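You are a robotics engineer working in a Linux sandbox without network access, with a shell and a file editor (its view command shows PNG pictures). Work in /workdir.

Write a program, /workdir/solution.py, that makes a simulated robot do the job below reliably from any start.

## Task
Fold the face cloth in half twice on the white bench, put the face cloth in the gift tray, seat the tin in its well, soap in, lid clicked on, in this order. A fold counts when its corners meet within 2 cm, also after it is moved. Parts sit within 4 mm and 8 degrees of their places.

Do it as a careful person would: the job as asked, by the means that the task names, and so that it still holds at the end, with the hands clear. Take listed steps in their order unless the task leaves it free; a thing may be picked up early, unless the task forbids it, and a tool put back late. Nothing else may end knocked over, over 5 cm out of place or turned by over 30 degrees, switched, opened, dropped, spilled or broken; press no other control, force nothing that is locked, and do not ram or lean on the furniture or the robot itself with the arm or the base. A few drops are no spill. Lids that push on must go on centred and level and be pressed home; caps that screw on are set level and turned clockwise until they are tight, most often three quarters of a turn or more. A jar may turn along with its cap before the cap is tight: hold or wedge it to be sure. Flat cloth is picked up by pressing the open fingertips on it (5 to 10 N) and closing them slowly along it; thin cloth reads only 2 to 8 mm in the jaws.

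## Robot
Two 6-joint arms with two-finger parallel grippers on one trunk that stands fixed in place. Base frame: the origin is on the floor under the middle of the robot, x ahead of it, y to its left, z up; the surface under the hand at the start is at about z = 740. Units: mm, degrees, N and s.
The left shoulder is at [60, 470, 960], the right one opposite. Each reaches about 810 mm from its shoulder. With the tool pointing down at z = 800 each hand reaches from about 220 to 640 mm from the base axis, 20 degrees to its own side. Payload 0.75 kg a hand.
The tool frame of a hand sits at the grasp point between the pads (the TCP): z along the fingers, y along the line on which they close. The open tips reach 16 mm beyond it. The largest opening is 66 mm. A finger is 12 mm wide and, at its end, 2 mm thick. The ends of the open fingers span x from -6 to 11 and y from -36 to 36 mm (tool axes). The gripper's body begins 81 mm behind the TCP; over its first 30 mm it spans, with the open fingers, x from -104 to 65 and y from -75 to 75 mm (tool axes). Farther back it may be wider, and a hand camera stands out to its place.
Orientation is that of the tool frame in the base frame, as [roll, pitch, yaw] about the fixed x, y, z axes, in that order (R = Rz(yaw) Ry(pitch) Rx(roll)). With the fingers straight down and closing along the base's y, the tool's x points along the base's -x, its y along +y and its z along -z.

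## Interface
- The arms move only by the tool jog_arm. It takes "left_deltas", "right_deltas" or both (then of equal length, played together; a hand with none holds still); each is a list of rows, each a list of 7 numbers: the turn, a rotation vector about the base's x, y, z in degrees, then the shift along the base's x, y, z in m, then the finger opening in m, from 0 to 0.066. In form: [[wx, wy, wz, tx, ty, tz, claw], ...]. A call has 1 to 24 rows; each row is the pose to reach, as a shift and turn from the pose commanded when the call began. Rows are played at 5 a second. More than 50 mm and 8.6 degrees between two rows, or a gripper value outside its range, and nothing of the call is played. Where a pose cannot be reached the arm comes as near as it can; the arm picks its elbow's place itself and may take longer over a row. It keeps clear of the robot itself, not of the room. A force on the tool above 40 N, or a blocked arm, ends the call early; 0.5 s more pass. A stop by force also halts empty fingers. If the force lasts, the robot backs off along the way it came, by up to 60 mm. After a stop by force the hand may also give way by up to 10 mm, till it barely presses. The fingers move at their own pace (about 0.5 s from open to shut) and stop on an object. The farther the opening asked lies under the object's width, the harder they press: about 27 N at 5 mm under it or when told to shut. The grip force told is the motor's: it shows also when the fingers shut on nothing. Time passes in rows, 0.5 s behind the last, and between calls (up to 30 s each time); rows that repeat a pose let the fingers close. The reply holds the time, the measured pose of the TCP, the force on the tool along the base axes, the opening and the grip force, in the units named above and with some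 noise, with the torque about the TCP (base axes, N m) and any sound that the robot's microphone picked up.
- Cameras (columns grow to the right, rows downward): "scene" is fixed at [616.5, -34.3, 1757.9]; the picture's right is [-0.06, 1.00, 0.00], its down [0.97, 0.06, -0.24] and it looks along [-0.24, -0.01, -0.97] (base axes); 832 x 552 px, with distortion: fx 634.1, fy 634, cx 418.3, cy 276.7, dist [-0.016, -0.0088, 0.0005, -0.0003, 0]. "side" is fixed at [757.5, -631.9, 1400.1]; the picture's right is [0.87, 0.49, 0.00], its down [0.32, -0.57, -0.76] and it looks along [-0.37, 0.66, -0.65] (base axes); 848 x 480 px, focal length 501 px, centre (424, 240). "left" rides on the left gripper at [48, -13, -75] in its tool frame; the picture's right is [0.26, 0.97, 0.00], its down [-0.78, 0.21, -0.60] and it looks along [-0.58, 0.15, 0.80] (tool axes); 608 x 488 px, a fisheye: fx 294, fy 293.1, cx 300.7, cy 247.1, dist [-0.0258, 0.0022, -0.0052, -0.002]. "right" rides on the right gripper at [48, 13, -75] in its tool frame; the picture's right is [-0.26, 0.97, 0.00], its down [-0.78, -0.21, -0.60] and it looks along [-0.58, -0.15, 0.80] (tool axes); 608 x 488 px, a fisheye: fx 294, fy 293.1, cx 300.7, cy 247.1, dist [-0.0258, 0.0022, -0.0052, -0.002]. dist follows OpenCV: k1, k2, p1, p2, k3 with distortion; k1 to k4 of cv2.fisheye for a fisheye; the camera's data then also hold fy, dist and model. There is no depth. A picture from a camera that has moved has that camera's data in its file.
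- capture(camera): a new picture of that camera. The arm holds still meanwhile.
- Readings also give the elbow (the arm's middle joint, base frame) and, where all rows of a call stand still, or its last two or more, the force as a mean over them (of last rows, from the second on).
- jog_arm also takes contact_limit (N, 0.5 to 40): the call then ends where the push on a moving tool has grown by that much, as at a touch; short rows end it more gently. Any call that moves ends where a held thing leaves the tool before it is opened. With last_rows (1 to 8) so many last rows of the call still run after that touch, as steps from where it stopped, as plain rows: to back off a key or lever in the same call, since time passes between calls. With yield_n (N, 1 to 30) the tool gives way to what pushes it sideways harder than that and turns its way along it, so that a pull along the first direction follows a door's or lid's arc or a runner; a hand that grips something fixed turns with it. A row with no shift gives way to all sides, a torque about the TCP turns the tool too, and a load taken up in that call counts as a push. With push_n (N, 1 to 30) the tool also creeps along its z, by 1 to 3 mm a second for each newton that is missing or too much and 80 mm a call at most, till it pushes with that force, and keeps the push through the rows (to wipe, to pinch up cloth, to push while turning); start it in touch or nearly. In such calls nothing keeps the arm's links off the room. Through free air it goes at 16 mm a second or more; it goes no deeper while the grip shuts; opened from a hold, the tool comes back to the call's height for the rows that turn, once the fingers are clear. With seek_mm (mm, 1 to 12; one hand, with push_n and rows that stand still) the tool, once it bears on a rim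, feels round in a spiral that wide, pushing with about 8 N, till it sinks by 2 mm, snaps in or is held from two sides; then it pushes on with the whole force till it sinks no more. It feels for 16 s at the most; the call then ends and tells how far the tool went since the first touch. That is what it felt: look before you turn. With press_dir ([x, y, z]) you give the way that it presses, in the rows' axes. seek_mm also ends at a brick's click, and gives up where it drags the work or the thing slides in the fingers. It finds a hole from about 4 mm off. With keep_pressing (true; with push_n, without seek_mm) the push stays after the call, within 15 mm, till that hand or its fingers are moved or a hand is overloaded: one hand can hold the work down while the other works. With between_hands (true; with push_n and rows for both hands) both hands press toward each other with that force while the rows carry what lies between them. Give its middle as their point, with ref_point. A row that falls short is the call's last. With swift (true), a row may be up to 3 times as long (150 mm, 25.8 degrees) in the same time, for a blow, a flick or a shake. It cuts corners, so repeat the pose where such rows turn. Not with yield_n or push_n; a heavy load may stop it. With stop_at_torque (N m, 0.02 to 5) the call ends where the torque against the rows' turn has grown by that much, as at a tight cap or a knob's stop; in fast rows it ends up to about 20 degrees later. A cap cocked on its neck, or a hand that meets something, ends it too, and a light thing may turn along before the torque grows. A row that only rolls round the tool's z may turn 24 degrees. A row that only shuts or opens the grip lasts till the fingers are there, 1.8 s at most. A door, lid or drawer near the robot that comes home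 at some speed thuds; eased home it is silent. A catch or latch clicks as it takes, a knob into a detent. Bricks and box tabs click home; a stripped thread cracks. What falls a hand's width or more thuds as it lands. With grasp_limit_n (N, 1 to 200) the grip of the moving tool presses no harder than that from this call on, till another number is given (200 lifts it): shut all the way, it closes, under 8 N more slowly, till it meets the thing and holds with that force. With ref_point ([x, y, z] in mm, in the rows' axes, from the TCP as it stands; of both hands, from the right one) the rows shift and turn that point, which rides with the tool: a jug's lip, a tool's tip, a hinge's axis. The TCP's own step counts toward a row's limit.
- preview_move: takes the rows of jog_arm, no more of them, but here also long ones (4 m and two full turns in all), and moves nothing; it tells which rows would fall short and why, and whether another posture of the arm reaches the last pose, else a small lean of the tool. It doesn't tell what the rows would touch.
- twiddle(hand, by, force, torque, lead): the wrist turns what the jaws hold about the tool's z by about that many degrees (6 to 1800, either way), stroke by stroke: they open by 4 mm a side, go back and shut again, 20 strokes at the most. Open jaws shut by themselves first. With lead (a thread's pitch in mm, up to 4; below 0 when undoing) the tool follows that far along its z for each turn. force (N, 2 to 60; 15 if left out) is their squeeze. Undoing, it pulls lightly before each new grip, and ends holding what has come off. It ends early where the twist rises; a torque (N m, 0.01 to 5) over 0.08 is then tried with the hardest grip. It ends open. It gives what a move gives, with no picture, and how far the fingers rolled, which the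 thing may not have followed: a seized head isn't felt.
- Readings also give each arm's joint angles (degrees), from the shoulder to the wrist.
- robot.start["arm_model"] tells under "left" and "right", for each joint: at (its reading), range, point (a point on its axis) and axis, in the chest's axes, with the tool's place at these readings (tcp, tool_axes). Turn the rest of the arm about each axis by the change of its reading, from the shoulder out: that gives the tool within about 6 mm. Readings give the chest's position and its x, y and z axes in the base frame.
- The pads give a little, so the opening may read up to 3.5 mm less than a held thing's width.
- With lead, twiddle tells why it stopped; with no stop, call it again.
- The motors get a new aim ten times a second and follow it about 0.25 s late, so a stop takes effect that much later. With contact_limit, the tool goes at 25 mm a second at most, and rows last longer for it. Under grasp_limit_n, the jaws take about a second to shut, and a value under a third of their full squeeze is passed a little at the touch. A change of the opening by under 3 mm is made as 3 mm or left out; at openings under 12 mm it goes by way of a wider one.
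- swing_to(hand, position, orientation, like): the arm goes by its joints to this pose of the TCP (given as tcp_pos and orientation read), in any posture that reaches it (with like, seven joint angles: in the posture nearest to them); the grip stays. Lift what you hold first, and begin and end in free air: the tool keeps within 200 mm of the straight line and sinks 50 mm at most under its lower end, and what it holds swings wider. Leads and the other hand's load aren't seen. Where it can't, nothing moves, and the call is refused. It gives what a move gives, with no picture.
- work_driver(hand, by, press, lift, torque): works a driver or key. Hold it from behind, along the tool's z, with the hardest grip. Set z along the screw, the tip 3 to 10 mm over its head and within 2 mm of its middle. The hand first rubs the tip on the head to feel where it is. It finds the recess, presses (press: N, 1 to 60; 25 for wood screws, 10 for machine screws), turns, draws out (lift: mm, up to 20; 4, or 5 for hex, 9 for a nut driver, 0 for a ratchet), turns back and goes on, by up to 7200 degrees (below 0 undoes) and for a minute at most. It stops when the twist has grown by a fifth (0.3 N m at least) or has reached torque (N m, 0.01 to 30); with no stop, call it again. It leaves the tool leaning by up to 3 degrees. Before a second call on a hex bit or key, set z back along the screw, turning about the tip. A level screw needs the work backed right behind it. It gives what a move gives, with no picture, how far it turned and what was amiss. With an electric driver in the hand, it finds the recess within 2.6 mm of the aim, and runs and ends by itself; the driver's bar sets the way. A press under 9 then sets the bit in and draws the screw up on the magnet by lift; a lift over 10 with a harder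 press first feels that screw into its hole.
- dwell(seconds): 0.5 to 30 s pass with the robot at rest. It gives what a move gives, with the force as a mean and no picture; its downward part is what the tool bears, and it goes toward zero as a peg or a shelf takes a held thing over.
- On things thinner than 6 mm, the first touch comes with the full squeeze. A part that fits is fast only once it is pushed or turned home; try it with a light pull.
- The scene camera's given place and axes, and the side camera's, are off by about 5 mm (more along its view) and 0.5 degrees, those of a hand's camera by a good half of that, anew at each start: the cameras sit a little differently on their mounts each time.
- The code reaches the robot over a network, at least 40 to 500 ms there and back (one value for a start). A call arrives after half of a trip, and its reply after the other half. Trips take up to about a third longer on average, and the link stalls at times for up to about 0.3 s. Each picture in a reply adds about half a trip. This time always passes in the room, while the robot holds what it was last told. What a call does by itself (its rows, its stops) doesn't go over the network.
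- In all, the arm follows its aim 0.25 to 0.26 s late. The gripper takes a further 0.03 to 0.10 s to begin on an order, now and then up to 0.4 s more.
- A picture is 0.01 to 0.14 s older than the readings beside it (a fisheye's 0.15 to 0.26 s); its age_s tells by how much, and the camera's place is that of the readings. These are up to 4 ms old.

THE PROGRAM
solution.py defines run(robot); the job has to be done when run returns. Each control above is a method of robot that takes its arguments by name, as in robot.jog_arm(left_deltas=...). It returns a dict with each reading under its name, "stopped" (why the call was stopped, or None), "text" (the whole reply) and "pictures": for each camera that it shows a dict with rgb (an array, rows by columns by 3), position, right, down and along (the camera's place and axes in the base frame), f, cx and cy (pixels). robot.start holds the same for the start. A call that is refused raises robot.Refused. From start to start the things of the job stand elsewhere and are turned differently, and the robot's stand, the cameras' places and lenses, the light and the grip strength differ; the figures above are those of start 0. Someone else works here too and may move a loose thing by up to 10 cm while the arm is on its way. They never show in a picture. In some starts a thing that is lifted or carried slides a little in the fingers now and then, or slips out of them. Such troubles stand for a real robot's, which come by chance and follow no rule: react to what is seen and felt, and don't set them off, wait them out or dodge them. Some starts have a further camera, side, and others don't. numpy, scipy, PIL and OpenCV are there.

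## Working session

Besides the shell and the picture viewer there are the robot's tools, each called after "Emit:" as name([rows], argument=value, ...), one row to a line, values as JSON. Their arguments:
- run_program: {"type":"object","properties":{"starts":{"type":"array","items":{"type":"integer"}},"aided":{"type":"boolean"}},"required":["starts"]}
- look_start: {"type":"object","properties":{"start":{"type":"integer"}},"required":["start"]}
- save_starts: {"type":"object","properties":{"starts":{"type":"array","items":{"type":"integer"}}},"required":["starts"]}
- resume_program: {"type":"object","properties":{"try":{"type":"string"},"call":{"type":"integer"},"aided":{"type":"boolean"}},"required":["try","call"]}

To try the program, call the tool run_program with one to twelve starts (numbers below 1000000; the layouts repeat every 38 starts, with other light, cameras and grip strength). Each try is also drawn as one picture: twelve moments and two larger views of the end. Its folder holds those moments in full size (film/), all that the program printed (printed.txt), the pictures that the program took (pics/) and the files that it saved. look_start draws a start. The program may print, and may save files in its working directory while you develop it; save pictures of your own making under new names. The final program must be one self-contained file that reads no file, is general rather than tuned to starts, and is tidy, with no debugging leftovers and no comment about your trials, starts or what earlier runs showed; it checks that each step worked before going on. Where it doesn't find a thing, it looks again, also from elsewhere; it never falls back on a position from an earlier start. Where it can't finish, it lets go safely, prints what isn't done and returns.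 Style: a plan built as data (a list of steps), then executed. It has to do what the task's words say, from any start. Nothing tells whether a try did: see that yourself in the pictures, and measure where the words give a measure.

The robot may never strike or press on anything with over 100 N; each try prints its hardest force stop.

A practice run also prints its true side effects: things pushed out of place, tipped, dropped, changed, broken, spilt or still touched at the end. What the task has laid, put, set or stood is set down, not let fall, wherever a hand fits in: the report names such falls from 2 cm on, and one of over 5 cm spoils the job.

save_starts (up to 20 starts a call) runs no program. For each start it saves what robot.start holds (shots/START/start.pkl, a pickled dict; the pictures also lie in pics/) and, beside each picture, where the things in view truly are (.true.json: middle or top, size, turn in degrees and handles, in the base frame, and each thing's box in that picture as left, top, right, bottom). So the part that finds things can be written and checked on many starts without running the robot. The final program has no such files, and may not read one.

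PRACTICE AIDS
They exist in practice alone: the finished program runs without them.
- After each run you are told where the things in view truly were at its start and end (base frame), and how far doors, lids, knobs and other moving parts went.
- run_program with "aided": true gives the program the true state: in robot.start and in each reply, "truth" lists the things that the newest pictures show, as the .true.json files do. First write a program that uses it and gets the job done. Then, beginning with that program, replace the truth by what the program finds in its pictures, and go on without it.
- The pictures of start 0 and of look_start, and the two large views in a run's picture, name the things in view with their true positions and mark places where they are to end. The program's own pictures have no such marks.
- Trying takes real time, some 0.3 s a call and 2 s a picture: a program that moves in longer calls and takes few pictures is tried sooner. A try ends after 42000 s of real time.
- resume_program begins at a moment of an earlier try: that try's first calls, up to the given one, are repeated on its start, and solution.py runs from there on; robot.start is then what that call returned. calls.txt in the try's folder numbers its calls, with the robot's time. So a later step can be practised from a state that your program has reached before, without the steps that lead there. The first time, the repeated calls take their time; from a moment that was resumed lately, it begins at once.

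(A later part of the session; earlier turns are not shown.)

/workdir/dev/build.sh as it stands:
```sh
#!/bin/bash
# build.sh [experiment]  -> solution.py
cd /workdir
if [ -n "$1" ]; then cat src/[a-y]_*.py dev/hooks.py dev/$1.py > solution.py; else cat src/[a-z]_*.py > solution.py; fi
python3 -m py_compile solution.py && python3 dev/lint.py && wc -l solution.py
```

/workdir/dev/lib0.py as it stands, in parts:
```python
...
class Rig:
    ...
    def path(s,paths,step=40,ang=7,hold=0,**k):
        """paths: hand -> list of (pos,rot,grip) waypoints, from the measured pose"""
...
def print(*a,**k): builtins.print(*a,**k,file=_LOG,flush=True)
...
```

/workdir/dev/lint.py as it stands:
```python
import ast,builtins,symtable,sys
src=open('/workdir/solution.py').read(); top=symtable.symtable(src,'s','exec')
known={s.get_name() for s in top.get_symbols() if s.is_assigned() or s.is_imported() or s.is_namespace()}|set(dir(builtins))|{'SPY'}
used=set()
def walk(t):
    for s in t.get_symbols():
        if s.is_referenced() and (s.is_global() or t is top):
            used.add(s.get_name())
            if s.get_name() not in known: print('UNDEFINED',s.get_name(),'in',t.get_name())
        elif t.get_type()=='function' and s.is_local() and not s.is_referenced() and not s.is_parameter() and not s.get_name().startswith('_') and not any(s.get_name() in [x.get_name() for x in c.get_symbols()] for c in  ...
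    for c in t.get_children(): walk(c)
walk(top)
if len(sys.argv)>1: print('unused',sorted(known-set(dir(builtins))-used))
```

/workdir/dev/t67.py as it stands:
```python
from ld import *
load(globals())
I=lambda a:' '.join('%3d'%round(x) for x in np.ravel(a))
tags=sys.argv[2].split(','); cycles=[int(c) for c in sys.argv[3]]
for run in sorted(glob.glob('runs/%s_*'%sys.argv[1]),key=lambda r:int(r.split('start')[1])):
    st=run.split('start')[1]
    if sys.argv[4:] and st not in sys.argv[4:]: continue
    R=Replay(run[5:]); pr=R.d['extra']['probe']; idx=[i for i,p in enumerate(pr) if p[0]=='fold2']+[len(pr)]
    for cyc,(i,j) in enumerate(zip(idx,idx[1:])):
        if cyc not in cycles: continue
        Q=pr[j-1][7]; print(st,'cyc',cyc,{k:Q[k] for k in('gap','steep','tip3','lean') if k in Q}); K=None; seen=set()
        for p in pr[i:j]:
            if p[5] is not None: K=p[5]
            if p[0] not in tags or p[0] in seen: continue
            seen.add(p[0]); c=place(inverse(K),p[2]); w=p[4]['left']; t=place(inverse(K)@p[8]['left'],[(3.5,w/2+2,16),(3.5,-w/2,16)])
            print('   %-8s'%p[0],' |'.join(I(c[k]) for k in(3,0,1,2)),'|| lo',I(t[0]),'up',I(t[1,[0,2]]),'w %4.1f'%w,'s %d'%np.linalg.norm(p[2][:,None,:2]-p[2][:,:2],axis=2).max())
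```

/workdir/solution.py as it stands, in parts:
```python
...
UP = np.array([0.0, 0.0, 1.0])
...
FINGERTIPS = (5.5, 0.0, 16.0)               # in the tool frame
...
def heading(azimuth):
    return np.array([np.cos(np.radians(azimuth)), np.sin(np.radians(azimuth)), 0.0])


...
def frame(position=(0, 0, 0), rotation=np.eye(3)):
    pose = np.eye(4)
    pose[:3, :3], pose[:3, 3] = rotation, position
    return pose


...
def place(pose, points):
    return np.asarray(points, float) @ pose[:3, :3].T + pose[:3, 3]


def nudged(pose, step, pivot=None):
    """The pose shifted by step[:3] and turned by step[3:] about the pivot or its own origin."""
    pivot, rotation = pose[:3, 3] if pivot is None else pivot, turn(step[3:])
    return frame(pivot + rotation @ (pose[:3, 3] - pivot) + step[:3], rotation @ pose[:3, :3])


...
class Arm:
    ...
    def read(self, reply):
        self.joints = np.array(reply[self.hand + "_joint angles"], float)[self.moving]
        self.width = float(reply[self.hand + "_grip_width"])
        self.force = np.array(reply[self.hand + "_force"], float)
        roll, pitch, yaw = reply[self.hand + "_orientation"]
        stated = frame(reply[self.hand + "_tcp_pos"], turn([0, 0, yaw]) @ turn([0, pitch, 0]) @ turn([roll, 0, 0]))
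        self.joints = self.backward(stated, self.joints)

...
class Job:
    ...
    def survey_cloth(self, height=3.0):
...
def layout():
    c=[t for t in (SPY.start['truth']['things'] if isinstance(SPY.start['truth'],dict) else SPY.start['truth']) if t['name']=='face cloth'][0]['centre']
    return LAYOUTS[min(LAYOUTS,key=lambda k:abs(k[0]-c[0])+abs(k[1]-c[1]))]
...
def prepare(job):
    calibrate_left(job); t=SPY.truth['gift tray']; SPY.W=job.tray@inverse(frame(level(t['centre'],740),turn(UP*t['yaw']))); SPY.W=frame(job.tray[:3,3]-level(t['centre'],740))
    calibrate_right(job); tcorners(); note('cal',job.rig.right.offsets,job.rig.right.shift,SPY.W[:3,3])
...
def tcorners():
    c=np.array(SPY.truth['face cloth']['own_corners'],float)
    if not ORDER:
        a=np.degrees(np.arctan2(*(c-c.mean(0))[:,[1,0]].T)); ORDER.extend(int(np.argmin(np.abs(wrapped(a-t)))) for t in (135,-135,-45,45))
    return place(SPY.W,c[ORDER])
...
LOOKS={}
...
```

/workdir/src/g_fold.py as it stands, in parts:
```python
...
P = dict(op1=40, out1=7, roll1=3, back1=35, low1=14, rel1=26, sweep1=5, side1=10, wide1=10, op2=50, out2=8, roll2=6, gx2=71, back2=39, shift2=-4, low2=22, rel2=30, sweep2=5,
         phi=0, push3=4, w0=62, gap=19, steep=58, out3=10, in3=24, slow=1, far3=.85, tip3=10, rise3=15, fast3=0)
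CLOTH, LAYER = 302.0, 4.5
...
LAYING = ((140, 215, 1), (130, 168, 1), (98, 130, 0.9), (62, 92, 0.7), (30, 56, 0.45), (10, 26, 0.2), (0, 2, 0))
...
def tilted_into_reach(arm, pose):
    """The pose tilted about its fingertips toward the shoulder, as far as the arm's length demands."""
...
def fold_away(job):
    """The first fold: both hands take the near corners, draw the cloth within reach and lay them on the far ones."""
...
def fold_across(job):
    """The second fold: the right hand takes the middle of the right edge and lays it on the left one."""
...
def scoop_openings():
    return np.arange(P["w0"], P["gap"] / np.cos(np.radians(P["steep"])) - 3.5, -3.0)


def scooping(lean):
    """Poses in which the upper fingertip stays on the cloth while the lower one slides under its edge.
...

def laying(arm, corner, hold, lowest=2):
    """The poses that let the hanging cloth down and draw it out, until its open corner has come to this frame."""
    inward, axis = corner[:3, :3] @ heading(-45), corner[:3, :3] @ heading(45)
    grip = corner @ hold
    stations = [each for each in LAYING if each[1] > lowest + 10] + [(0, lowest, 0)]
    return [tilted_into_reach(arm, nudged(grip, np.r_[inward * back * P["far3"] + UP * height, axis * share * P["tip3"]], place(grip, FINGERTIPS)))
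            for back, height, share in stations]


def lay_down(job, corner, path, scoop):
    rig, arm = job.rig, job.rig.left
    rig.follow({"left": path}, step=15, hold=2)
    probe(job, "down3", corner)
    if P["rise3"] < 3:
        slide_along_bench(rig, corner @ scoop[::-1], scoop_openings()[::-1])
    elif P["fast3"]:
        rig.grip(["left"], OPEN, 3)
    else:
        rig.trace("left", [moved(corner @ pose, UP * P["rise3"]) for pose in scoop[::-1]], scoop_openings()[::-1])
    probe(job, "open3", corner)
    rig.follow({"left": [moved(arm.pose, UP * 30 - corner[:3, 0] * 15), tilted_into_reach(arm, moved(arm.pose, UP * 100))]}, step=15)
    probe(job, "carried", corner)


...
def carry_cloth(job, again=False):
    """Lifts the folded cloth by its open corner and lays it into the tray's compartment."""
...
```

```bash
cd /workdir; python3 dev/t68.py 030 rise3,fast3
```

```text
['rise3', 'fast3'] |st|lo z touch,down,open|w|before c3 c0 c1 (xy rel c2)|dx 3 0 1|dy 3 0 1|mean|z|spread
  2   0| 76.0|  2  14   2|  9   9|  0   9  -7  12 -13   2|  7  -3   0|-18 -10 -10| -1 -14|  3   3  11  26| 14  20
  2   0| 79.2|  4  15   4| 12  12|-10  -8 -12  -4 -14  -7|-10  -4  -3|-12  -3   2|  5 -11|  3   8  14  18| 16  28
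  2   0| 80.1|  3  16   3| 11  10|  5   0 -12  -2 -10  -6| -2   7  -2|  1   8  -1|  6   3|  3   3   8  30| 17  17
  2   0| 81.0|  3  13   4| 11  11|  2   4  -6   1  -8   0| 21   6   5| -4   0  -2|  4   0|  3  11  16  34| 11  26
  2   0| 81.2|  4  17   4| 13  12|-19 -16 -12  -7 -12  -7| 14  -9  -6|-16  -4  -1|  6 -16|  3  14  19  21| 25  32
  2   0| 88.1| 11  15   3| 13  13|-19  -4 -28  -5 -15  -8| 20   3  -1| -4   2   1| 20 -13|  3   4  26  32| 28  26
  2   0| 92.0|  6  16   5| 12  12|  6   5  -1   7  -8   7| 10  -2   0| -3  -6  -3| 22   7|  3   4   8  24| 14  25
  2   0| 97.1|  3  12   3| 13  13| -2 -13  -5  -6  -4  -5| -4  -6  -7| -8  -7  -6|  1 -10|  3   7  20  25| 13  22
  2   0|102.2|  2  15   3| 12  12|-10  -9 -16 -10 -13 -10| -5  -4  -2| -6  -1  -1|  4  -6|  3   6  15  22| 19  23
 14   0| 76.1|  1  24  17| 12  11|  7  -8 -10   2 -13  -9| -1   2   1| -5   1   1| 16  -2|  7   3   8  23| 20  21
 14   0| 78.0|  1  23   8| 12  12| -1   1  -9   1  -9  -2|-16  -6  -4| -9  -4  -4| -6  -2|  3   8  14  22|  9  19
 14   0| 80.2|  2  22  11| 10  10|  3   2  -6   5 -11  -9| -1  -2  -1|  1   1   0|  7  -3|  3   3  10  32| 17  18
 14   0| 85.0|  3  24   9| 12  11|  1   4  -7   1  -7  -1|-12 -10  -7|-10  -5  -6|-11   2|  3   8  14  22|  9  17
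 14   0| 85.2|  2  21   8| 10  10|-28 -20 -21  -5 -16 -11|  6   8   1|  5   4   1|  9 -10|  3   6  14  19| 35  27
 14   0| 89.1|  3  22  10| 13  12|-12  -5 -18  -3 -15  -7|-12  -4  -3| -5  -3  -1|  5  -6|  3   8  14  21| 18  26
 14   0| 97.0|  2  24   8| 12  12|-13  -9 -13  -2  -3  -1| 11   8  -1| -3  -4  -4|  4  -2|  3   9  21  27| 16  13
 14   0|102.1|  6  24   9| 12  12|-14  -5 -20  -7 -14  -8|  3   3   0| -3  -2  -1|  5 -11|  3   5  17  29| 21  19
 14   0|107.2|  1  21  11| 13  12|-12 -15 -24 -12 -12 -10| -8  -7  -2| -4  -5   0|  7 -10|  3   5  14  21| 27  35
 24   1| 78.2|  1  29  14|  8   8|-15 -11 -16  -5 -16  -9|-19  -3  -1|  0  10  -1|  1 -18|  3  10  15  20| 19  36
 24   1| 79.1|  4  31  16| 12  12|-10  -1  -8   3 -13  -2|  0  -4  -2| -6  -6  -4| 16  -7|  3   7  14  25| 13  16
 24   1| 80.0|  3  29  14| 10   9|  7   6  -3   5  -9   1| -2  -9  -2| -7  -5  -5| -2   4|  3   3  10  22| 17  17
 24   1| 85.1|  4  30  16| 12  12|-10  -7 -17  -5 -13  -7|-18  -4  -2|-13   0  -3| -4 -12|  3   8  14  20| 17  35
 24   1| 89.0|  1  31  18| 13  12| -4   0 -10  -4 -11  -4| -9  -8  -4| -5   2  -3|-11   5|  3   8  14  23| 12  18
 24   1| 89.2|  1  30  15| 13  12|-23 -13 -21  -8 -17 -10| -4  -4  -2|-13  -5  -2|  6 -11|  6  13  23  30| 26  37
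 24   1| 92.1|  4  32  18| 10  10| 15   5  -4   1  -9   1|  7   8   1| -7   1  -3| 20  11|  5   3   3  22| 25  30
 24   1| 97.2|  3  32  18| 12  11| -4 -22 -10 -14 -10 -12| -5  -5  -2| -9  -6  -1| 15  -5|  3  10  18  23| 22  32
 24   1|107.0|  2  36  22| 12  11|  6   3  -2   2  -5  -1|-12 -15  -5|-10  -8  -5|-10   4|  3   7  14  21| 12  18
 28   0| 76.2|  2  35  27| 11  11|  8 -12  -8   1 -10 -10| -1   4  -2| -8   0   0| 16  -6| 11   4  12  26| 21  24
 28   0| 78.1|  1  34  22| 11  11|-17  -9 -15  -3 -13  -7|  1  -2  -3| -2  -2  -2|  6 -12| 17  25  30  35| 19  19
 28   0| 79.0|  2  28  22| 12  12|-13  -6 -13   0 -15  -2|  3   5   2|  5   3   0|  8   3|  3  10  14  28| 15  13
 28   0| 81.1|  3  41  23| 11  11| 23   1   0   1  -3  -2|-42 -12  -9|-16  -8  -5|-10  -6|  3   8  13  19| 26  25
 28   0| 88.0|  2  36  27| 12  11| -1   6  -7   2 -11  -6|-18 -21  -4|-10  -8  -3|-13  -1|  3   7  15  23| 16  28
 28   0| 88.2|  3  36  23| 13  13|  2  -8 -24  -7 -15 -10|-28 -16  -1|-11 -14  -2| -3 -22|  3   7  17  22| 26  45
 28   0| 92.2|  3  37  22| 11  11| 22   4   4   3  -7  -3|  7   9   1| -6   5  -2| 23  10|  3   3   3  22| 30  34
 28   0|102.0|  0  31  20| 12  11| -4   2  -8   0 -10  -3|-10 -12  -4| -8  -8  -6|-12  -8|  3   7  14  22| 10  21
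 28   0|107.1|  5  32  26| 12  11| -5  -8 -16  -7  -9  -7| -7  -8  -3| -7  -4  -2|  0 -11|  3   8  14  22| 18  27
```

```bash
cd /workdir; cp src/g_fold.py dev/g_fold_030.py
python3 - <<'E'
s=open('src/g_fold.py').read()
old=s[s.index("def laying("):s.index("def lay_down(")]
new='''def laying(arm, corner, hold, lowest=2):
    """The poses that let the hanging cloth down and draw it out, until its open corner has come to this frame."""
    inward, axis = corner[:3, :3] @ heading(-45), corner[:3, 1]
    grip = corner @ hold
    stations = [each[:2] for each in LAYING if each[1] > lowest + 10] + [(0, lowest)]
    tips = [max(P["tip3"], np.interp(height, [2, 26, 56, 92], [0, -12, -27, -45])) for _, height in stations]
    return [tilted_into_reach(arm, nudged(grip, np.r_[inward * back * P["far3"] + UP * height, axis * tip], place(grip, FINGERTIPS)))
            for (back, height), tip in zip(stations, tips)]


'''
s=s.replace(old,new)
s=s.replace("tip3=10, rise3=15, fast3=0","tip3=-20, rise3=20, fast3=1")
open('src/g_fold.py','w').write(s)
E
cat > dev/x16.py <<'E'
LOOKS.update(pinch3=['left'],hang3=['left'],down3=['left'],open3=['left'],carried=['left'])
STARTS=[0,2,3,4,5,9,12,13,16,21,26,31]
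VARIANTS=[dict(tip3=-8),dict(tip3=-22),dict(tip3=-36)]
def experiment(job):
    i=STARTS.index(layout())
    prepare(job); fold_away(job); fold_across(job)
    for cycle in range(3):
        P.update(VARIANTS[i%3])
        carry_cloth(job,cycle>0)
        c=tcorners()
        if np.linalg.norm(c[:,None,:2]-c[:,:2],axis=2).max()>40: break
    job.survey_cloth()
E
dev/build.sh x16; PP="tip3=-36" python3 dev/m11.py; echo
python3 - <<'E'
import sys; sys.path.insert(0,'/workdir/dev')
G={}; import os; os.chdir('/tmp'); exec(open('/workdir/solution.py').read(),G); globals().update(G)
h=scooping(0)[-1]; print(h[:3,2], nudged(h,np.r_[0,0,0,0,-20,0])[:3,2], scoop_openings())
E
```

```text
1673 solution.py
0:425,22   1:425,-42   2:425,50   3:425,22 [12]  4:426,50   5:474,50 [9]  6:430,6 [4]  7:436,-18 [7]  8:436,14   9:425,50   10:432,6 [2]  11:426,10   12:425,50 [1]  13:425,50   14:474,86 [4]  15:425,50   16:426,22 [8]  17:425,-38   18:488,50 [12]  19:426,-2   20:425,34   21:425,50 [7]  22:434,50   23:430,14   24:428,30   25:425,6   26:425,50   27:425,10   28:436,50 [2]  29:428,-6 [3]  30:425,50   31:425,50   32:436,50 [4]  33:425,50   34:425,10   35:478,34 [7]  36:434,14   37:440,-58 [13] [(49, 'left', 0, 1, -16, 13, [420.0, -100.0, 788.0])] 
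[ 0.5 -0.  -0.9] [ 0.8 -0.  -0.6] [62. 59. 56. 53. 50. 47. 44. 41. 38. 35.]
```

Emit:
run_program(starts=[76,78,79,80,81,85,88,89,92,97,102,107], aided=true)

```text
start 76: the program ran to its end; ended at 195 s after 106 calls; force stops 0; side effects: none; picture: runs/031_start76/film.png
truly, at the start (base frame, mm): face cloth middle [528.0, -172.0, 743.0], its own corners [[333.0, -66.0, 743.0], [420.0, -355.0, 743.0], [713.0, -274.0, 743.0], [626.0, 15.0, 743.0]], 100% lying open; white bench top [680.0, 190.0, 740.0], turned -90.0 degrees; gift tray top [572.0, 248.0, 745.0], turned -95.0 degrees; gift tray middle [569.0, 210.0, 754.0], turned -95.0 degrees; soap tin middle [330.0, 313.0, 760.0], turned -129.0 degrees; round soap middle [366.0, 205.0, 758.0], turned 90.0 degrees; soap tin lid middle [318.0, 130.0, 752.0], turned -172.0 degrees; tin board middle [366.0, 205.0, 743.0], turned -90.0 degrees; folded yellow t-shirt middle [503.0, 556.0, 775.0], turned -89.0 degrees; folded yellow t-shirt middle [520.0, 561.0, 755.0], turned -91.0 degrees; shirt board middle [510.0, 560.0, 743.0], turned -90.0 degrees
truly, at the end (base frame, mm): face cloth middle [563.0, 239.0, 761.0], its own corners [[661.0, 289.0, 748.0], [647.0, 303.0, 749.0], [655.0, 291.0, 762.0], [640.0, 228.0, 748.0]], 27% lying open; white bench top [680.0, 190.0, 740.0], turned -90.0 degrees; gift tray top [572.0, 248.0, 745.0], turned -95.0 degrees; gift tray middle [569.0, 210.0, 754.0], turned -95.0 degrees; soap tin middle [330.0, 313.0, 760.0], turned -129.0 degrees; round soap middle [366.0, 205.0, 758.0], turned 90.0 degrees; soap tin lid middle [318.0, 130.0, 752.0], turned -172.0 degrees; folded yellow t-shirt middle [503.0, 556.0, 775.0], turned -89.0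 degrees; folded yellow t-shirt middle [520.0, 561.0, 755.0], turned -91.0 degrees; shirt board middle [510.0, 560.0, 743.0], turned -90.0 degrees; tin board middle [366.0, 205.0, 743.0], turned -90.0 degrees
f13 c33 f33 c75

start 78: the program ran to its end; ended at 190 s after 107 calls; force stops 0; side effects: none; picture: runs/031_start78/film.png
truly, at the start (base frame, mm): face cloth middle [535.0, -55.0, 743.0], its own corners [[354.0, 73.0, 743.0], [406.0, -224.0, 743.0], [706.0, -178.0, 743.0], [654.0, 119.0, 743.0]], 100% lying open; white bench top [680.0, 290.0, 740.0], turned -90.0 degrees; gift tray top [560.0, 337.0, 745.0], turned -95.0 degrees; gift tray middle [557.0, 300.0, 754.0], turned -95.0 degrees; soap tin middle [366.0, 395.0, 760.0], turned 90.0 degrees; round soap middle [366.0, 305.0, 758.0], turned 90.0 degrees; soap tin lid middle [340.0, 192.0, 752.0], turned 126.0 degrees; tin board middle [366.0, 305.0, 743.0], turned -90.0 degrees; folded yellow t-shirt middle [504.0, 656.0, 775.0], turned -89.0 degrees; folded yellow t-shirt middle [521.0, 661.0, 755.0], turned -91.0 degrees; shirt board middle [510.0, 660.0, 743.0], turned -90.0 degrees
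truly, at the end (base frame, mm): face cloth middle [551.0, 327.0, 762.0], its own corners [[647.0, 373.0, 748.0], [640.0, 384.0, 750.0], [645.0, 381.0, 759.0], [629.0, 323.0, 752.0]], 27% lying open; white bench top [680.0, 290.0, 740.0], turned -90.0 degrees; gift tray top [560.0, 337.0, 745.0], turned -95.0 degrees; gift tray middle [557.0, 300.0, 754.0], turned -95.0 degrees; soap tin middle [366.0, 395.0, 760.0], turned 90.0 degrees; round soap middle [366.0, 305.0, 758.0], turned 90.0 degrees; soap tin lid middle [340.0, 192.0, 752.0], turned 126.0 degrees; tin board middle [366.0, 305.0, 743.0], turned -90.0 degrees; folded yellow t-shirt middle [504.0, 656.0, 775.0], turned -89.0 degrees; folded yellow t-shirt middle [521.0, 661.0, 755.0], turned -91.0 degrees; shirt board middle [510.0, 660.0, 743.0], turned -90.0 degrees
f13 c36 f36 c61

start 79: the program ran to its end; ended at 261 s after 123 calls; force stops 0; side effects: none; picture: runs/031_start79/film.png
truly, at the start (base frame, mm): face cloth middle [547.0, -192.0, 743.0], its own corners [[358.0, -77.0, 743.0], [430.0, -370.0, 743.0], [726.0, -303.0, 743.0], [654.0, -10.0, 743.0]], 100% lying open; white bench top [680.0, 190.0, 740.0], turned -90.0 degrees; gift tray top [585.0, 233.0, 745.0], turned -105.0 degrees; gift tray middle [576.0, 197.0, 754.0], turned -105.0 degrees; soap tin middle [311.0, 336.0, 758.0], turned 29.0 degrees; round soap middle [366.0, 205.0, 758.0], turned 90.0 degrees; soap tin lid middle [332.0, 109.0, 752.0], turned -157.0 degrees; tin board middle [366.0, 205.0, 743.0], turned -90.0 degrees; folded yellow t-shirt middle [504.0, 556.0, 775.0], turned -89.0 degrees
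truly, at the end (base frame, mm): face cloth middle [580.0, 237.0, 762.0], its own corners [[673.0, 275.0, 748.0], [667.0, 278.0, 754.0], [674.0, 273.0, 759.0], [644.0, 295.0, 748.0]], 26% lying open; white bench top [680.0, 190.0, 740.0], turned -90.0 degrees; gift tray top [585.0, 233.0, 745.0], turned -105.0 degrees; gift tray middle [576.0, 197.0, 754.0], turned -105.0 degrees; soap tin middle [311.0, 336.0, 758.0], turned 29.0 degrees; round soap middle [366.0, 205.0, 758.0], turned 90.0 degrees; soap tin lid middle [332.0, 109.0, 752.0], turned -157.0 degrees; folded yellow t-shirt middle [504.0, 556.0, 775.0], turned -89.0 degrees; folded yellow t-shirt middle [521.0, 561.0, 755.0], turned -91.0 degrees; shirt board middle [510.0, 560.0, 743.0], turned -90.0 degrees; tin board middle [366.0, 205.0, 743.0], turned -90.0 degrees
f9 c10 f10 c26 f26 c37

start 80: the program ran to its end; ended at 211 s after 125 calls; force stops 0; side effects: none; picture: runs/031_start80/film.png
truly, at the start (base frame, mm): face cloth middle [502.0, -126.0, 743.0], its own corners [[343.0, 29.0, 743.0], [348.0, -273.0, 743.0], [652.0, -274.0, 743.0], [647.0, 28.0, 743.0]], 100% lying open; white bench top [680.0, 290.0, 740.0], turned -90.0 degrees; gift tray top [564.0, 348.0, 745.0], turned -90.0 degrees; gift tray middle [564.0, 311.0, 754.0], turned -90.0 degrees; soap tin middle [352.0, 421.0, 760.0], turned 68.0 degrees; round soap middle [366.0, 305.0, 758.0], turned 90.0 degrees; soap tin lid middle [331.0, 190.0, 752.0], turned 15.0 degrees; tin board middle [366.0, 305.0, 743.0], turned -90.0 degrees; folded yellow t-shirt middle [503.0, 656.0, 775.0], turned -89.0 degrees; folded yellow t-shirt middle [520.0, 661.0, 755.0], turned -91.0 degrees; shirt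 board middle [510.0, 660.0, 743.0], turned -90.0 degrees
truly, at the end (base frame, mm): face cloth middle [567.0, 344.0, 761.0], its own corners [[633.0, 411.0, 748.0], [630.0, 411.0, 757.0], [645.0, 396.0, 769.0], [634.0, 391.0, 748.0]], 26% lying open; white bench top [680.0, 290.0, 740.0], turned -90.0 degrees; gift tray top [564.0, 348.0, 745.0], turned -90.0 degrees; gift tray middle [564.0, 311.0, 754.0], turned -90.0 degrees; soap tin middle [352.0, 421.0, 760.0], turned 68.0 degrees; round soap middle [366.0, 305.0, 758.0], turned 90.0 degrees; soap tin lid middle [331.0, 190.0, 752.0], turned 15.0 degrees; tin board middle [366.0, 305.0, 743.0], turned -90.0 degrees; folded yellow t-shirt middle [503.0, 656.0, 775.0], turned -89.0 degrees; folded yellow t-shirt middle [520.0, 661.0, 755.0], turned -91.0 degrees; shirt board middle [510.0, 660.0, 743.0], turned -90.0 degrees
f13 c18 f18 c22 f22 c21

start 81: the program ran to its end; ended at 210 s after 111 calls; force stops 0; side effects: none; picture: runs/031_start81/film.png
truly, at the start (base frame, mm): face cloth middle [569.0, -114.0, 743.0], its own corners [[411.0, 41.0, 743.0], [414.0, -261.0, 743.0], [718.0, -263.0, 743.0], [714.0, 39.0, 743.0]], 100% lying open; white bench top [730.0, 290.0, 740.0], turned -90.0 degrees; gift tray top [622.0, 327.0, 745.0], turned -88.0 degrees; gift tray middle [623.0, 290.0, 754.0], turned -88.0 degrees; soap tin middle [409.0, 383.0, 760.0], turned 87.0 degrees; round soap middle [404.0, 293.0, 758.0], turned 87.0 degrees; soap tin lid middle [399.0, 203.0, 752.0], turned 87.0 degrees; tin board middle [404.0, 293.0, 743.0], turned -93.0 degrees; folded yellow t-shirt middle [553.0, 656.0, 775.0], turned -89.0 degrees; folded yellow t-shirt middle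 [570.0, 661.0, 755.0], turned -91.0 degrees; shirt board middle [560.0, 660.0, 743.0], turned -90.0 degrees
truly, at the end (base frame, mm): face cloth middle [619.0, 325.0, 766.0], its own corners [[705.0, 376.0, 748.0], [689.0, 385.0, 749.0], [691.0, 389.0, 762.0], [686.0, 345.0, 748.0]], 25% lying open; white bench top [730.0, 290.0, 740.0], turned -90.0 degrees; gift tray top [622.0, 327.0, 745.0], turned -88.0 degrees; gift tray middle [623.0, 290.0, 754.0], turned -88.0 degrees; soap tin middle [409.0, 383.0, 760.0], turned 87.0 degrees; round soap middle [404.0, 293.0, 758.0], turned 87.0 degrees; soap tin lid middle [399.0, 203.0, 752.0], turned 87.0 degrees; tin board middle [404.0, 293.0, 743.0], turned -93.0 degrees; folded yellow t-shirt middle [553.0, 656.0, 775.0], turned -89.0 degrees; folded yellow t-shirt middle [570.0, 661.0, 755.0], turned -91.0 degrees; shirt board middle [560.0, 660.0, 743.0], turned -90.0 degrees
f14 c36 f36 c44

start 85: the program ran to its end; ended at 248 s after 123 calls; force stops 0; side effects: none; picture: runs/031_start85/film.png
truly, at the start (base frame, mm): face cloth middle [456.0, -69.0, 743.0], its own corners [[299.0, 87.0, 743.0], [300.0, -215.0, 743.0], [604.0, -219.0, 743.0], [602.0, 83.0, 743.0]], 100% lying open; white bench top [630.0, 290.0, 740.0], turned -90.0 degrees; gift tray top [520.0, 356.0, 745.0], turned -91.0 degrees; gift tray middle [519.0, 318.0, 754.0], turned -91.0 degrees; soap tin middle [289.0, 445.0, 759.0], turned -29.0 degrees; round soap middle [316.0, 305.0, 758.0], turned 90.0 degrees; soap tin lid middle [274.0, 185.0, 751.0], turned -123.0 degrees; tin board middle [316.0, 305.0, 743.0], turned -90.0 degrees; folded yellow t-shirt middle [453.0, 656.0, 775.0],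 turned -89.0 degrees; folded yellow t-shirt middle [470.0, 661.0, 755.0], turned -91.0 degrees; shirt board middle [460.0, 660.0, 743.0], turned -90.0 degrees
truly, at the end (base frame, mm): face cloth middle [525.0, 352.0, 764.0], its own corners [[591.0, 416.0, 748.0], [589.0, 419.0, 753.0], [601.0, 409.0, 761.0], [588.0, 402.0, 748.0]], 24% lying open; white bench top [630.0, 290.0, 740.0], turned -90.0 degrees; gift tray top [520.0, 356.0, 745.0], turned -91.0 degrees; gift tray middle [519.0, 318.0, 754.0], turned -91.0 degrees; soap tin middle [289.0, 445.0, 759.0], turned -29.0 degrees; round soap middle [316.0, 305.0, 758.0], turned 90.0 degrees; soap tin lid middle [274.0, 185.0, 751.0], turned -123.0 degrees; folded yellow t-shirt middle [453.0, 656.0, 775.0], turned -89.0 degrees; tin board middle [316.0, 305.0, 743.0], turned -90.0 degrees; folded yellow t-shirt middle [470.0, 661.0, 755.0], turned -91.0 degrees; shirt board middle [460.0, 660.0, 743.0], turned -90.0 degrees
f12 c14 f14 c14 f14 c17

start 88: the program ran to its end; ended at 243 s after 125 calls; force stops 0; side effects: none; picture: runs/031_start88/film.png
truly, at the start (base frame, mm): face cloth middle [496.0, -126.0, 743.0], its own corners [[314.0, 1.0, 743.0], [368.0, -296.0, 743.0], [668.0, -248.0, 743.0], [614.0, 49.0, 743.0]], 100% lying open; white bench top [680.0, 240.0, 740.0], turned -90.0 degrees; gift tray top [584.0, 297.0, 745.0], turned -96.0 degrees; gift tray middle [580.0, 259.0, 754.0], turned -96.0 degrees; soap tin middle [366.0, 345.0, 760.0], turned 90.0 degrees; round soap middle [366.0, 255.0, 758.0], turned 90.0 degrees; soap tin lid middle [332.0, 175.0, 752.0], turned -69.0 degrees; tin board middle [366.0, 255.0, 743.0], turned -90.0 degrees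; folded yellow t-shirt middle [503.0, 606.0, 775.0], turned -89.0 degrees; folded yellow t-shirt middle [520.0, 611.0, 755.0], turned -91.0 degrees; shirt board middle [510.0, 610.0, 743.0], turned -90.0 degrees
truly, at the end (base frame, mm): face cloth middle [582.0, 300.0, 764.0], its own corners [[660.0, 337.0, 751.0], [653.0, 346.0, 757.0], [671.0, 328.0, 765.0], [643.0, 343.0, 748.0]], 25% lying open; white bench top [680.0, 240.0, 740.0], turned -90.0 degrees; gift tray top [584.0, 297.0, 745.0], turned -96.0 degrees; gift tray middle [580.0, 259.0, 754.0], turned -96.0 degrees; soap tin middle [366.0, 345.0, 760.0], turned 90.0 degrees; round soap middle [366.0, 255.0, 758.0], turned 90.0 degrees; soap tin lid middle [332.0, 175.0, 752.0], turned -69.0 degrees; folded yellow t-shirt middle [503.0, 606.0, 775.0], turned -89.0 degrees; folded yellow t-shirt middle [520.0, 611.0, 755.0], turned -91.0 degrees; shirt board middle [510.0, 610.0, 743.0], turned -90.0 degrees; tin board middle [366.0, 255.0, 743.0], turned -90.0 degrees
f17 c22 f22 c22 f22 c31

start 89: the program ran to its end; ended at 243 s after 126 calls; force stops 0; side effects: none; picture: runs/031_start89/film.png
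truly, at the start (base frame, mm): face cloth middle [450.0, -85.0, 743.0], its own corners [[250.0, 11.0, 743.0], [351.0, -274.0, 743.0], [639.0, -177.0, 743.0], [538.0, 107.0, 743.0]], 100% lying open; white bench top [630.0, 290.0, 740.0], turned -90.0 degrees; gift tray top [539.0, 345.0, 745.0], turned -96.0 degrees; gift tray middle [534.0, 308.0, 754.0], turned -96.0 degrees; soap tin middle [283.0, 389.0, 760.0], turned 67.0 degrees; round soap middle [313.0, 312.0, 758.0], turned 89.0 degrees; soap tin lid middle [292.0, 196.0, 752.0], turned 141.0 degrees; tin board middle [313.0, 312.0, 743.0], turned -91.0 degrees; folded yellow t-shirt middle [454.0, 656.0, 775.0], turned -89.0 degrees; folded yellow t-shirt middle [471.0, 661.0, 755.0], turned -91.0 degrees; shirt board middle [460.0, 660.0, 743.0], turned -90.0 degrees
truly, at the end (base frame, mm): face cloth middle [549.0, 338.0, 764.0], its own corners [[622.0, 386.0, 748.0], [628.0, 387.0, 751.0], [632.0, 386.0, 761.0], [618.0, 373.0, 748.0]], 24% lying open; white bench top [630.0, 290.0, 740.0], turned -90.0 degrees; gift tray top [539.0, 345.0, 745.0], turned -96.0 degrees; gift tray middle [534.0, 308.0, 754.0], turned -96.0 degrees; soap tin middle [283.0, 389.0, 760.0], turned 67.0 degrees; round soap middle [313.0, 312.0, 758.0], turned 89.0 degrees; soap tin lid middle [292.0, 196.0, 752.0], turned 141.0 degrees; tin board middle [313.0, 312.0, 743.0], turned -91.0 degrees; folded yellow t-shirt middle [454.0, 656.0, 775.0], turned -89.0 degrees; folded yellow t-shirt middle [471.0, 661.0, 755.0], turned -91.0 degrees; shirt board middle [460.0, 660.0, 743.0], turned -90.0 degrees
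f10 c12 f12 c15 f15 c19

start 92: the program ran to its end; ended at 198 s after 121 calls; force stops 0; side effects: none; picture: runs/031_start92/film.png
truly, at the start (base frame, mm): face cloth middle [510.0, -221.0, 743.0], its own corners [[323.0, -102.0, 743.0], [389.0, -397.0, 743.0], [687.0, -335.0, 743.0], [620.0, -41.0, 743.0]], 100% lying open; white bench top [680.0, 190.0, 740.0], turned -90.0 degrees; gift tray top [579.0, 231.0, 745.0], turned -102.0 degrees; gift tray middle [572.0, 195.0, 754.0], turned -102.0 degrees; soap tin middle [366.0, 295.0, 760.0], turned 90.0 degrees; round soap middle [366.0, 205.0, 758.0], turned 90.0 degrees; soap tin lid middle [317.0, 132.0, 751.0], turned 95.0 degrees; tin board middle [366.0, 205.0, 743.0], turned -90.0 degrees; folded yellow t-shirt middle [504.0, 556.0, 775.0], turned -89.0 degrees; folded yellow t-shirt middle [521.0, 561.0, 755.0], turned -91.0 degrees; shirt board middle [510.0, 560.0, 743.0], turned -90.0 degrees
truly, at the end (base frame, mm): face cloth middle [577.0, 229.0, 765.0], its own corners [[654.0, 274.0, 748.0], [655.0, 281.0, 752.0], [668.0, 269.0, 757.0], [644.0, 262.0, 748.0]], 24% lying open; white bench top [680.0, 190.0, 740.0], turned -90.0 degrees; gift tray top [579.0, 231.0, 745.0], turned -102.0 degrees; gift tray middle [571.0, 195.0, 754.0], turned -102.0 degrees; soap tin middle [366.0, 295.0, 760.0], turned 90.0 degrees; round soap middle [366.0, 205.0, 758.0], turned 90.0 degrees; soap tin lid middle [317.0, 132.0, 751.0], turned 95.0 degrees; folded yellow t-shirt middle [504.0, 556.0, 775.0], turned -89.0 degrees; folded yellow t-shirt middle [521.0, 561.0, 755.0], turned -91.0 degrees; shirt board middle [510.0, 560.0, 743.0], turned -90.0 degrees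; tin board middle [366.0, 205.0, 743.0], turned -90.0 degrees
f11 c15 f15 c20 f20 c25

start 97: the program ran to its end; ended at 208 s after 128 calls; force stops 0; side effects: none; picture: runs/031_start97/film.png
truly, at the start (base frame, mm): face cloth middle [504.0, -21.0, 743.0], its own corners [[371.0, 157.0, 743.0], [328.0, -142.0, 743.0], [628.0, -191.0, 743.0], [671.0, 108.0, 743.0]], 100% lying open; white bench top [680.0, 340.0, 740.0], turned -90.0 degrees; gift tray top [582.0, 378.0, 745.0], turned -105.0 degrees; gift tray middle [573.0, 342.0, 754.0], turned -105.0 degrees; soap tin middle [313.0, 426.0, 759.0], turned -143.0 degrees; round soap middle [361.0, 349.0, 758.0], turned 91.0 degrees; soap tin lid middle [307.0, 266.0, 751.0], turned -110.0 degrees; tin board middle [361.0, 349.0, 743.0], turned -89.0 degrees; folded yellow t-shirt middle [504.0, 706.0, 775.0], turned -89.0 degrees
truly, at the end (base frame, mm): face cloth middle [581.0, 378.0, 760.0], its own corners [[675.0, 409.0, 751.0], [670.0, 415.0, 757.0], [670.0, 415.0, 765.0], [658.0, 422.0, 748.0]], 26% lying open; white bench top [680.0, 340.0, 740.0], turned -90.0 degrees; gift tray top [582.0, 378.0, 745.0], turned -105.0 degrees; gift tray middle [573.0, 342.0, 754.0], turned -105.0 degrees; soap tin middle [313.0, 426.0, 759.0], turned -143.0 degrees; round soap middle [361.0, 349.0, 758.0], turned 91.0 degrees; soap tin lid middle [307.0, 266.0, 751.0], turned -110.0 degrees; tin board middle [361.0, 349.0, 743.0], turned -89.0 degrees; folded yellow t-shirt middle [504.0, 706.0, 775.0], turned -89.0 degrees; folded yellow t-shirt middle [521.0, 711.0, 755.0], turned -91.0 degrees; shirt board middle [510.0, 710.0, 743.0], turned -90.0 degrees
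f13 c9 f9 c17 f17 c21

start 102: the program ran to its end; ended at 201 s after 128 calls; force stops 0; side effects: none; picture: runs/031_start102/film.png
truly, at the start (base frame, mm): face cloth middle [521.0, -64.0, 743.0], its own corners [[360.0, 88.0, 743.0], [369.0, -214.0, 743.0], [673.0, -210.0, 743.0], [663.0, 92.0, 743.0]], 100% lying open; white bench top [680.0, 290.0, 740.0], turned -90.0 degrees; gift tray top [568.0, 325.0, 745.0], turned -91.0 degrees; gift tray middle [567.0, 288.0, 754.0], turned -91.0 degrees; soap tin middle [337.0, 445.0, 760.0], turned -170.0 degrees; round soap middle [355.0, 335.0, 758.0], turned 90.0 degrees; soap tin lid middle [335.0, 206.0, 752.0], turned -51.0 degrees; tin board middle [355.0, 335.0, 743.0], turned -90.0 degrees; folded yellow t-shirt middle [504.0, 656.0, 775.0], turned -89.0 degrees; folded yellow t-shirt middle [521.0, 661.0, 755.0], turned -91.0 degrees; shirt board middle [510.0, 660.0, 743.0], turned -90.0 degrees
truly, at the end (base frame, mm): face cloth middle [562.0, 314.0, 762.0], its own corners [[654.0, 369.0, 748.0], [644.0, 383.0, 748.0], [648.0, 383.0, 756.0], [634.0, 317.0, 748.0]], 28% lying open; white bench top [680.0, 290.0, 740.0], turned -90.0 degrees; gift tray top [568.0, 325.0, 745.0], turned -91.0 degrees; gift tray middle [568.0, 288.0, 754.0], turned -91.0 degrees; soap tin middle [337.0, 445.0, 760.0], turned -170.0 degrees; round soap middle [355.0, 335.0, 758.0], turned 90.0 degrees; soap tin lid middle [335.0, 206.0, 752.0], turned -51.0 degrees; tin board middle [355.0, 335.0, 743.0], turned -90.0 degrees; folded yellow t-shirt middle [504.0, 656.0, 775.0], turned -89.0 degrees; folded yellow t-shirt middle [521.0, 661.0, 755.0], turned -91.0 degrees; shirt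 board middle [510.0, 660.0, 743.0], turned -90.0 degrees
f20 c26 f26 c35 f35 c67

start 107: the program ran to its end; ended at 212 s after 125 calls; force stops 0; side effects: none; picture: runs/031_start107/film.png
truly, at the start (base frame, mm): face cloth middle [434.0, -138.0, 743.0], its own corners [[293.0, 33.0, 743.0], [265.0, -268.0, 743.0], [566.0, -302.0, 743.0], [594.0, -1.0, 743.0]], 100% lying open; white bench top [630.0, 240.0, 740.0], turned -90.0 degrees; gift tray top [518.0, 281.0, 745.0], turned -93.0 degrees; gift tray middle [516.0, 243.0, 754.0], turned -93.0 degrees; soap tin middle [284.0, 339.0, 760.0], turned 95.0 degrees; round soap middle [307.0, 265.0, 758.0], turned 86.0 degrees; soap tin lid middle [301.0, 175.0, 752.0], turned 86.0 degrees; tin board middle [307.0, 265.0, 743.0], turned -94.0 degrees; folded yellow t-shirt middle [453.0, 606.0, 775.0], turned -89.0 degrees; folded yellow t-shirt middle [470.0, 611.0, 755.0], turned -91.0 degrees; shirt board middle [460.0, 610.0, 743.0], turned -90.0 degrees
truly, at the end (base frame, mm): face cloth middle [518.0, 278.0, 763.0], its own corners [[598.0, 327.0, 748.0], [594.0, 334.0, 754.0], [600.0, 338.0, 765.0], [585.0, 307.0, 750.0]], 25% lying open; white bench top [630.0, 240.0, 740.0], turned -90.0 degrees; gift tray top [519.0, 281.0, 745.0], turned -93.0 degrees; gift tray middle [516.0, 243.0, 754.0], turned -93.0 degrees; soap tin middle [284.0, 339.0, 760.0], turned 95.0 degrees; round soap middle [307.0, 265.0, 758.0], turned 86.0 degrees; soap tin lid middle [301.0, 175.0, 752.0], turned 86.0 degrees; folded yellow t-shirt middle [453.0, 606.0, 775.0], turned -89.0 degrees; folded yellow t-shirt middle [470.0, 611.0, 755.0], turned -91.0 degrees; shirt board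 middle [460.0, 610.0, 743.0], turned -90.0 degrees; tin board middle [307.0, 265.0, 743.0], turned -94.0 degrees
f14 c19 f19 c34 f34 c34
```

```bash
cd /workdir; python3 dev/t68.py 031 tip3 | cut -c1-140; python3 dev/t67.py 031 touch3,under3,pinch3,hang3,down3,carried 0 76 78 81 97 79
```

```text
['tip3'] |st|lo z touch,down,open|w|before c3 c0 c1 (xy rel c2)|dx 3 0 1|dy 3 0 1|mean|z|spread
 -8| 76.0|  2  31  12| 10   9|  3   6  -5   7  -9   0| 21   3   1| -8  -7  -8| 10   1|  3   3   5  18| 13  33
 -8| 76.1|  2  29  10| 12  10| 24   1  -2   0  -7  -9| 40   3  -4|-10   7   0| 31   0|  3   3   4  17| 33  75
 -8| 80.0|  3  30  12|  9   9|  2  -1  -5   1 -11  -2|  3  -5  -2| -8  -7  -7|  3   6|  3   3   9  21| 13  18
 -8| 80.1|  3  29  11| 10   9|  6  -8  -9  -8 -11 -11|  0  -2  -5| -3   2  -1| 10   1|  3   4  10  21| 18  22
 -8| 80.2|  3  27   9| 10   9|  8  -9  -9  -8 -13 -15| -3  -6  -2| -2  -4   0| 14  -5|  3   3  12  24| 22  21
 -8| 88.0|  2  30  11|  8   8|  0   8  -1   9 -15   0| -4   4  -1|-14  -7 -10| 18   3|  3   9  10  21| 17  22
 -8| 88.1|  3  28  11| 11  10| -2  -7   2   3 -14 -13| -5  -3  -3|-13  -5  -2| 11  -2|  3   9  18  28| 22  22
 -8| 88.2|  3  28  12| 15  14| -1 -21   0  -2 -11 -19|-11  -8  -4| -8 -10  -1| 18  -8|  3   6  12  20| 22  32
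 -8| 97.0|  2  27  10| 11  10|  6  10  -7   8  -4   7| -6   6   5| -8   1  -2| -2   3|  3   8  14  20| 13   9
 -8| 97.1|  4  27  10| 12  12| -1   2  -2   9   0   5| -5   6   0| -9  -1  -3| 10   2|  3   8  14  21|  9  17
 -8| 97.2|  4  26   7| 12  12| -4  -8   3   8   0   2|  1   2   0| -6  -2  -2| 10  -4|  3   6  12  20| 17  21
-22| 78.0|  2  27   8| 10   9|  5   7  -4   5  -7   0| 30   9   6|-11  -4  -7| 15   0|  3   3   8  24| 14  36
-22| 78.1|  2  28   9| 10  10| 35  -4   6   2  -1  -7| 25   2  -1| -6   1   2| 32   0|  7   3   5  14| 36  62
-22| 81.0|  2  28   9| 10  10|  3  10  -6   8  -9   2| 32   8   8| -8  -3  -5| 14  -1|  3   3   7  24| 14  36
-22| 81.1|  3  27   8| 10   9| 35   0   2   5  -1  -3|  9  11   5| -6   9   1| 23  -4|  3   3   4  17| 36  44
-22| 89.0|  2  29  11| 12  11|  1  -3  -7  -8  -7   0|  0   1   1| -9   0  -1| -2   8|  3   6  12  20| 11  13
-22| 89.1|  1  28  10| 12  12|  2 -12  -6  -8  -6  -2| 10   7   4|  1  -3  -3| 16 -10|  3   3   6  19| 13  16
-22| 89.2|  1  29  10| 12  10| 12 -10   2 -11  -1  -5|  3  -1   1| -2   1   1| 20   5|  3   3   6  16| 16  19
-22|102.0|  0  27   7|  9   9| 10   7   2   7  -9   0|  8  -4   1| -8  -6  -5|  1  -3|  3   3   4  20| 20  26
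-22|102.1|  3  29  10| 11  10| 18   0  -2   1  -8  -6| 14  10   5| -1   4   1| 18  -6|  3   3   3  14| 26  35
-22|102.2|  2  30  12| 10   9| 32   0   8   5  -3  -5| 34   6   3|-12   1   1| 28   0|  3   3   3  11| 35  67
-36| 79.0|  2  26   8| 12  10|  0   5  -5   3  -7  -2| -2   2   3|-12   0  -2|  3  -7|  3   8  13  21| 10  10
-36| 79.1|  4  28   9| 13  11| -2  -7  -3   3  -4  -4| -9   2   1|-15  -1  -1| -6 -12|  3   6  13  19| 10  26
-36| 79.2|  4  28  10| 12  11|-11 -21  -1   3  -3  -5| -3  -1   0|-13  -4  -3|  2 -12|  3   3   9  14| 26  37
-36| 85.0|  2  27   8| 12  11| -6  -1  -9  -5 -12  -4|  3   0   1| -8  -3  -5| -3  -7|  3   7  13  19| 13  14
-36| 85.1|  2  26   8| 12  11| -3  -9  -9  -8 -11  -9|  6   4   2| -4  -2  -3|  7  -9|  3   5   9  19| 14  15
-36| 85.2|  2  27   8| 12  10|  3 -13  -5 -10  -9 -12|  4  -1   0|  0   0  -1| 10  -6|  3   3   8  16| 15  17
-36| 92.0|  6  28   9| 12  10| -3  -9  -8  -2 -11  -3|  6   4   1| -5  -6  -2| 12  -2|  3   5   9  17| 11  16
-36| 92.1|  3  30  12| 12  11|  3 -14  -5  -8 -10  -5|  5   2   0| -5  -3  -5| 16  -9|  3   3   7  13| 16  20
-36| 92.2|  3  28  10| 10   9|  8 -18  -2 -11  -9 -11|  4   0   0| -4  -4  -4| 14 -10|  3   3   7  12| 20  25
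-36|107.0|  2  31  13| 11   9|  5   4  -3   5  -9   0|  9   0   4|-10  -7  -5|  1   4|  3   3   9  21| 15  19
-36|107.1|  1  28  10| 10   9| 15  -6  -3  -2  -4  -5| 19  13   9| -3   3   2| 18  -7|  5   3   6  19| 19  35
-36|107.2|  2  31  14| 12  11| 33 -10  10   0   4  -4| -1   1   0| -3  -2  -2| 18  -3|  5   3   9  20| 35  34
76 cyc 0 {'gap': 19, 'steep': 58, 'tip3': -8, 'lean': 1}
   touch3    11   1   3 |  2   1   8 | -2  -5  14 |  8  -5  25 || lo  -9 -22   2 up  52  21 w 62.2 s 13
   under3    18  -2   3 | 13   0   9 |  4  -6  28 | 17  -3  42 || lo  18 -22   2 up  50  21 w 35.3 s 14
   pinch3    29  -2  13 | 26  -1  17 |  9  -6  48 | 21  -2  48 || lo  31 -21  12 up  41  18 w  9.5 s 20
   hang3    120 -84 220 |116 -84 224 | 95 -89 252 |106 -85 253 || lo 122 -102 219 up 130 226 w  8.9 s 25
   down3     30  -4  32 | 26  -5  37 |  4  -9  65 | 15  -5  66 || lo  31 -24  31 up  40  38 w  8.9 s 26
   carried   31   2   3 |  4   4   3 | -2  -4   5 |  6   4  18 || lo   5 -18 107 up  57 151 w 65.9 s 33
78 cyc 0 {'gap': 19, 'steep': 58, 'tip3': -22, 'lean': 0}
   touch3    12   5   3 |  3   4   9 |  1  -2  14 |  9  -2  25 || lo -10 -21   2 up  52  21 w 62.6 s 13
   under3    21   1   3 | 19   2   8 | 15  -5  15 | 18  -3  44 || lo  19 -22   2 up  50  21 w 34.3 s 8
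   pinch3    26  -1  11 | 28   2  15 | 25  -5  22 | 22  -2  48 || lo  30 -22  10 up  40  16 w  9.9 s 7
   hang3    120 -82 213 |117 -81 218 |112 -88 224 | 97 -84 246 || lo 119 -105 215 up 126 224 w  9.2 s 23
   down3     30  -4  20 | 30  -2  31 | 25  -9  38 | 17  -6  62 || lo  32 -24  27 up  41  34 w  9.2 s 13
   carried   40  -2   3 | 11   4   3 |  4  -5   8 |  5   2  24 || lo   9 -20 102 up  61 146 w 65.6 s 36
79 cyc 0 {'gap': 19, 'steep': 58, 'tip3': -36, 'lean': 13}
   touch3     7   2   3 |  2   0   8 |  0  -5  15 |  7  -4  24 || lo -10 -22   2 up  51  22 w 62.1 s 9
   under3    17  -1   3 | 16   1   9 | 15  -5  16 | 19  -3  44 || lo  19 -21   2 up  50  21 w 35.0 s 6
   pinch3    30   2   5 | 25   0  13 | 23  -6  23 | 23  -3  48 || lo  28 -22   9 up  40  16 w 11.6 s 10
   hang3    124 -78 210 |114 -80 215 |106 -87 222 | 89 -84 241 || lo 118 -103 213 up 123 224 w 10.4 s 35
   down3     35  -5  13 | 27  -3  27 | 25 -10  38 | 19  -8  61 || lo  33 -25  26 up  42  34 w 10.0 s 16
   carried    4 -12   3 |  2  -2   8 |  1 -10  13 |  5  -5  21 || lo  14 -24 103 up  66 148 w 66.0 s 10
81 cyc 0 {'gap': 19, 'steep': 58, 'tip3': -22, 'lean': 11}
   touch3    11   7   3 |  2   5   8 | -1  -1  14 |  8  -4  26 || lo -10 -24   2 up  51  21 w 62.0 s 14
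   under3    18   4   4 |  9   2   8 |  9  -3  18 | 17  -4  44 || lo  17 -23   3 up  48  21 w 34.0 s 12
   pinch3    24   0  10 | 22   2  15 | 21  -7  28 | 24  -4  48 || lo  30 -22  10 up  40  17 w 10.2 s 9
   hang3    113 -82 216 |113 -78 224 |105 -87 232 | 98 -85 252 || lo 118 -104 219 up 125 228 w  9.6 s 16
   down3     30  -3  17 | 26  -1  33 | 21  -9  43 | 19  -7  64 || lo  33 -24  28 up  42  36 w  9.6 s 11
   carried   40   0   3 |  7   3   3 |  4  -5   7 |  5  -2  24 || lo  10 -21 103 up  62 147 w 66.0 s 36
97 cyc 0 {'gap': 19, 'steep': 58, 'tip3': -8, 'lean': 12}
   touch3    11   7   3 | -2   5   8 |  2   4  14 |  6  -2  25 || lo  -9 -22   2 up  52  21 w 62.2 s 13
   under3    19   5   5 | 13   2   8 | 11  -1  20 | 15  -6  47 || lo  20 -22   3 up  50  21 w 33.5 s 10
   pinch3    25   6   3 | 24   2  10 | 17  -2  18 | 19  -4  52 || lo  30 -22   8 up  41  15 w 10.6 s 11
   hang3    118 -75 213 |114 -79 221 |106 -83 228 |103 -86 263 || lo 119 -103 221 up 129 228 w 10.4 s 18
   down3     27   3  17 | 24   0  27 | 18  -6  33 | 13 -10  69 || lo  29 -22  27 up  39  35 w 10.4 s 19
   carried   -3   1   3 | -4   8   8 | -2   5  14 | -2  -1  20 || lo   5 -20 104 up  58 146 w 65.9 s 9
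```

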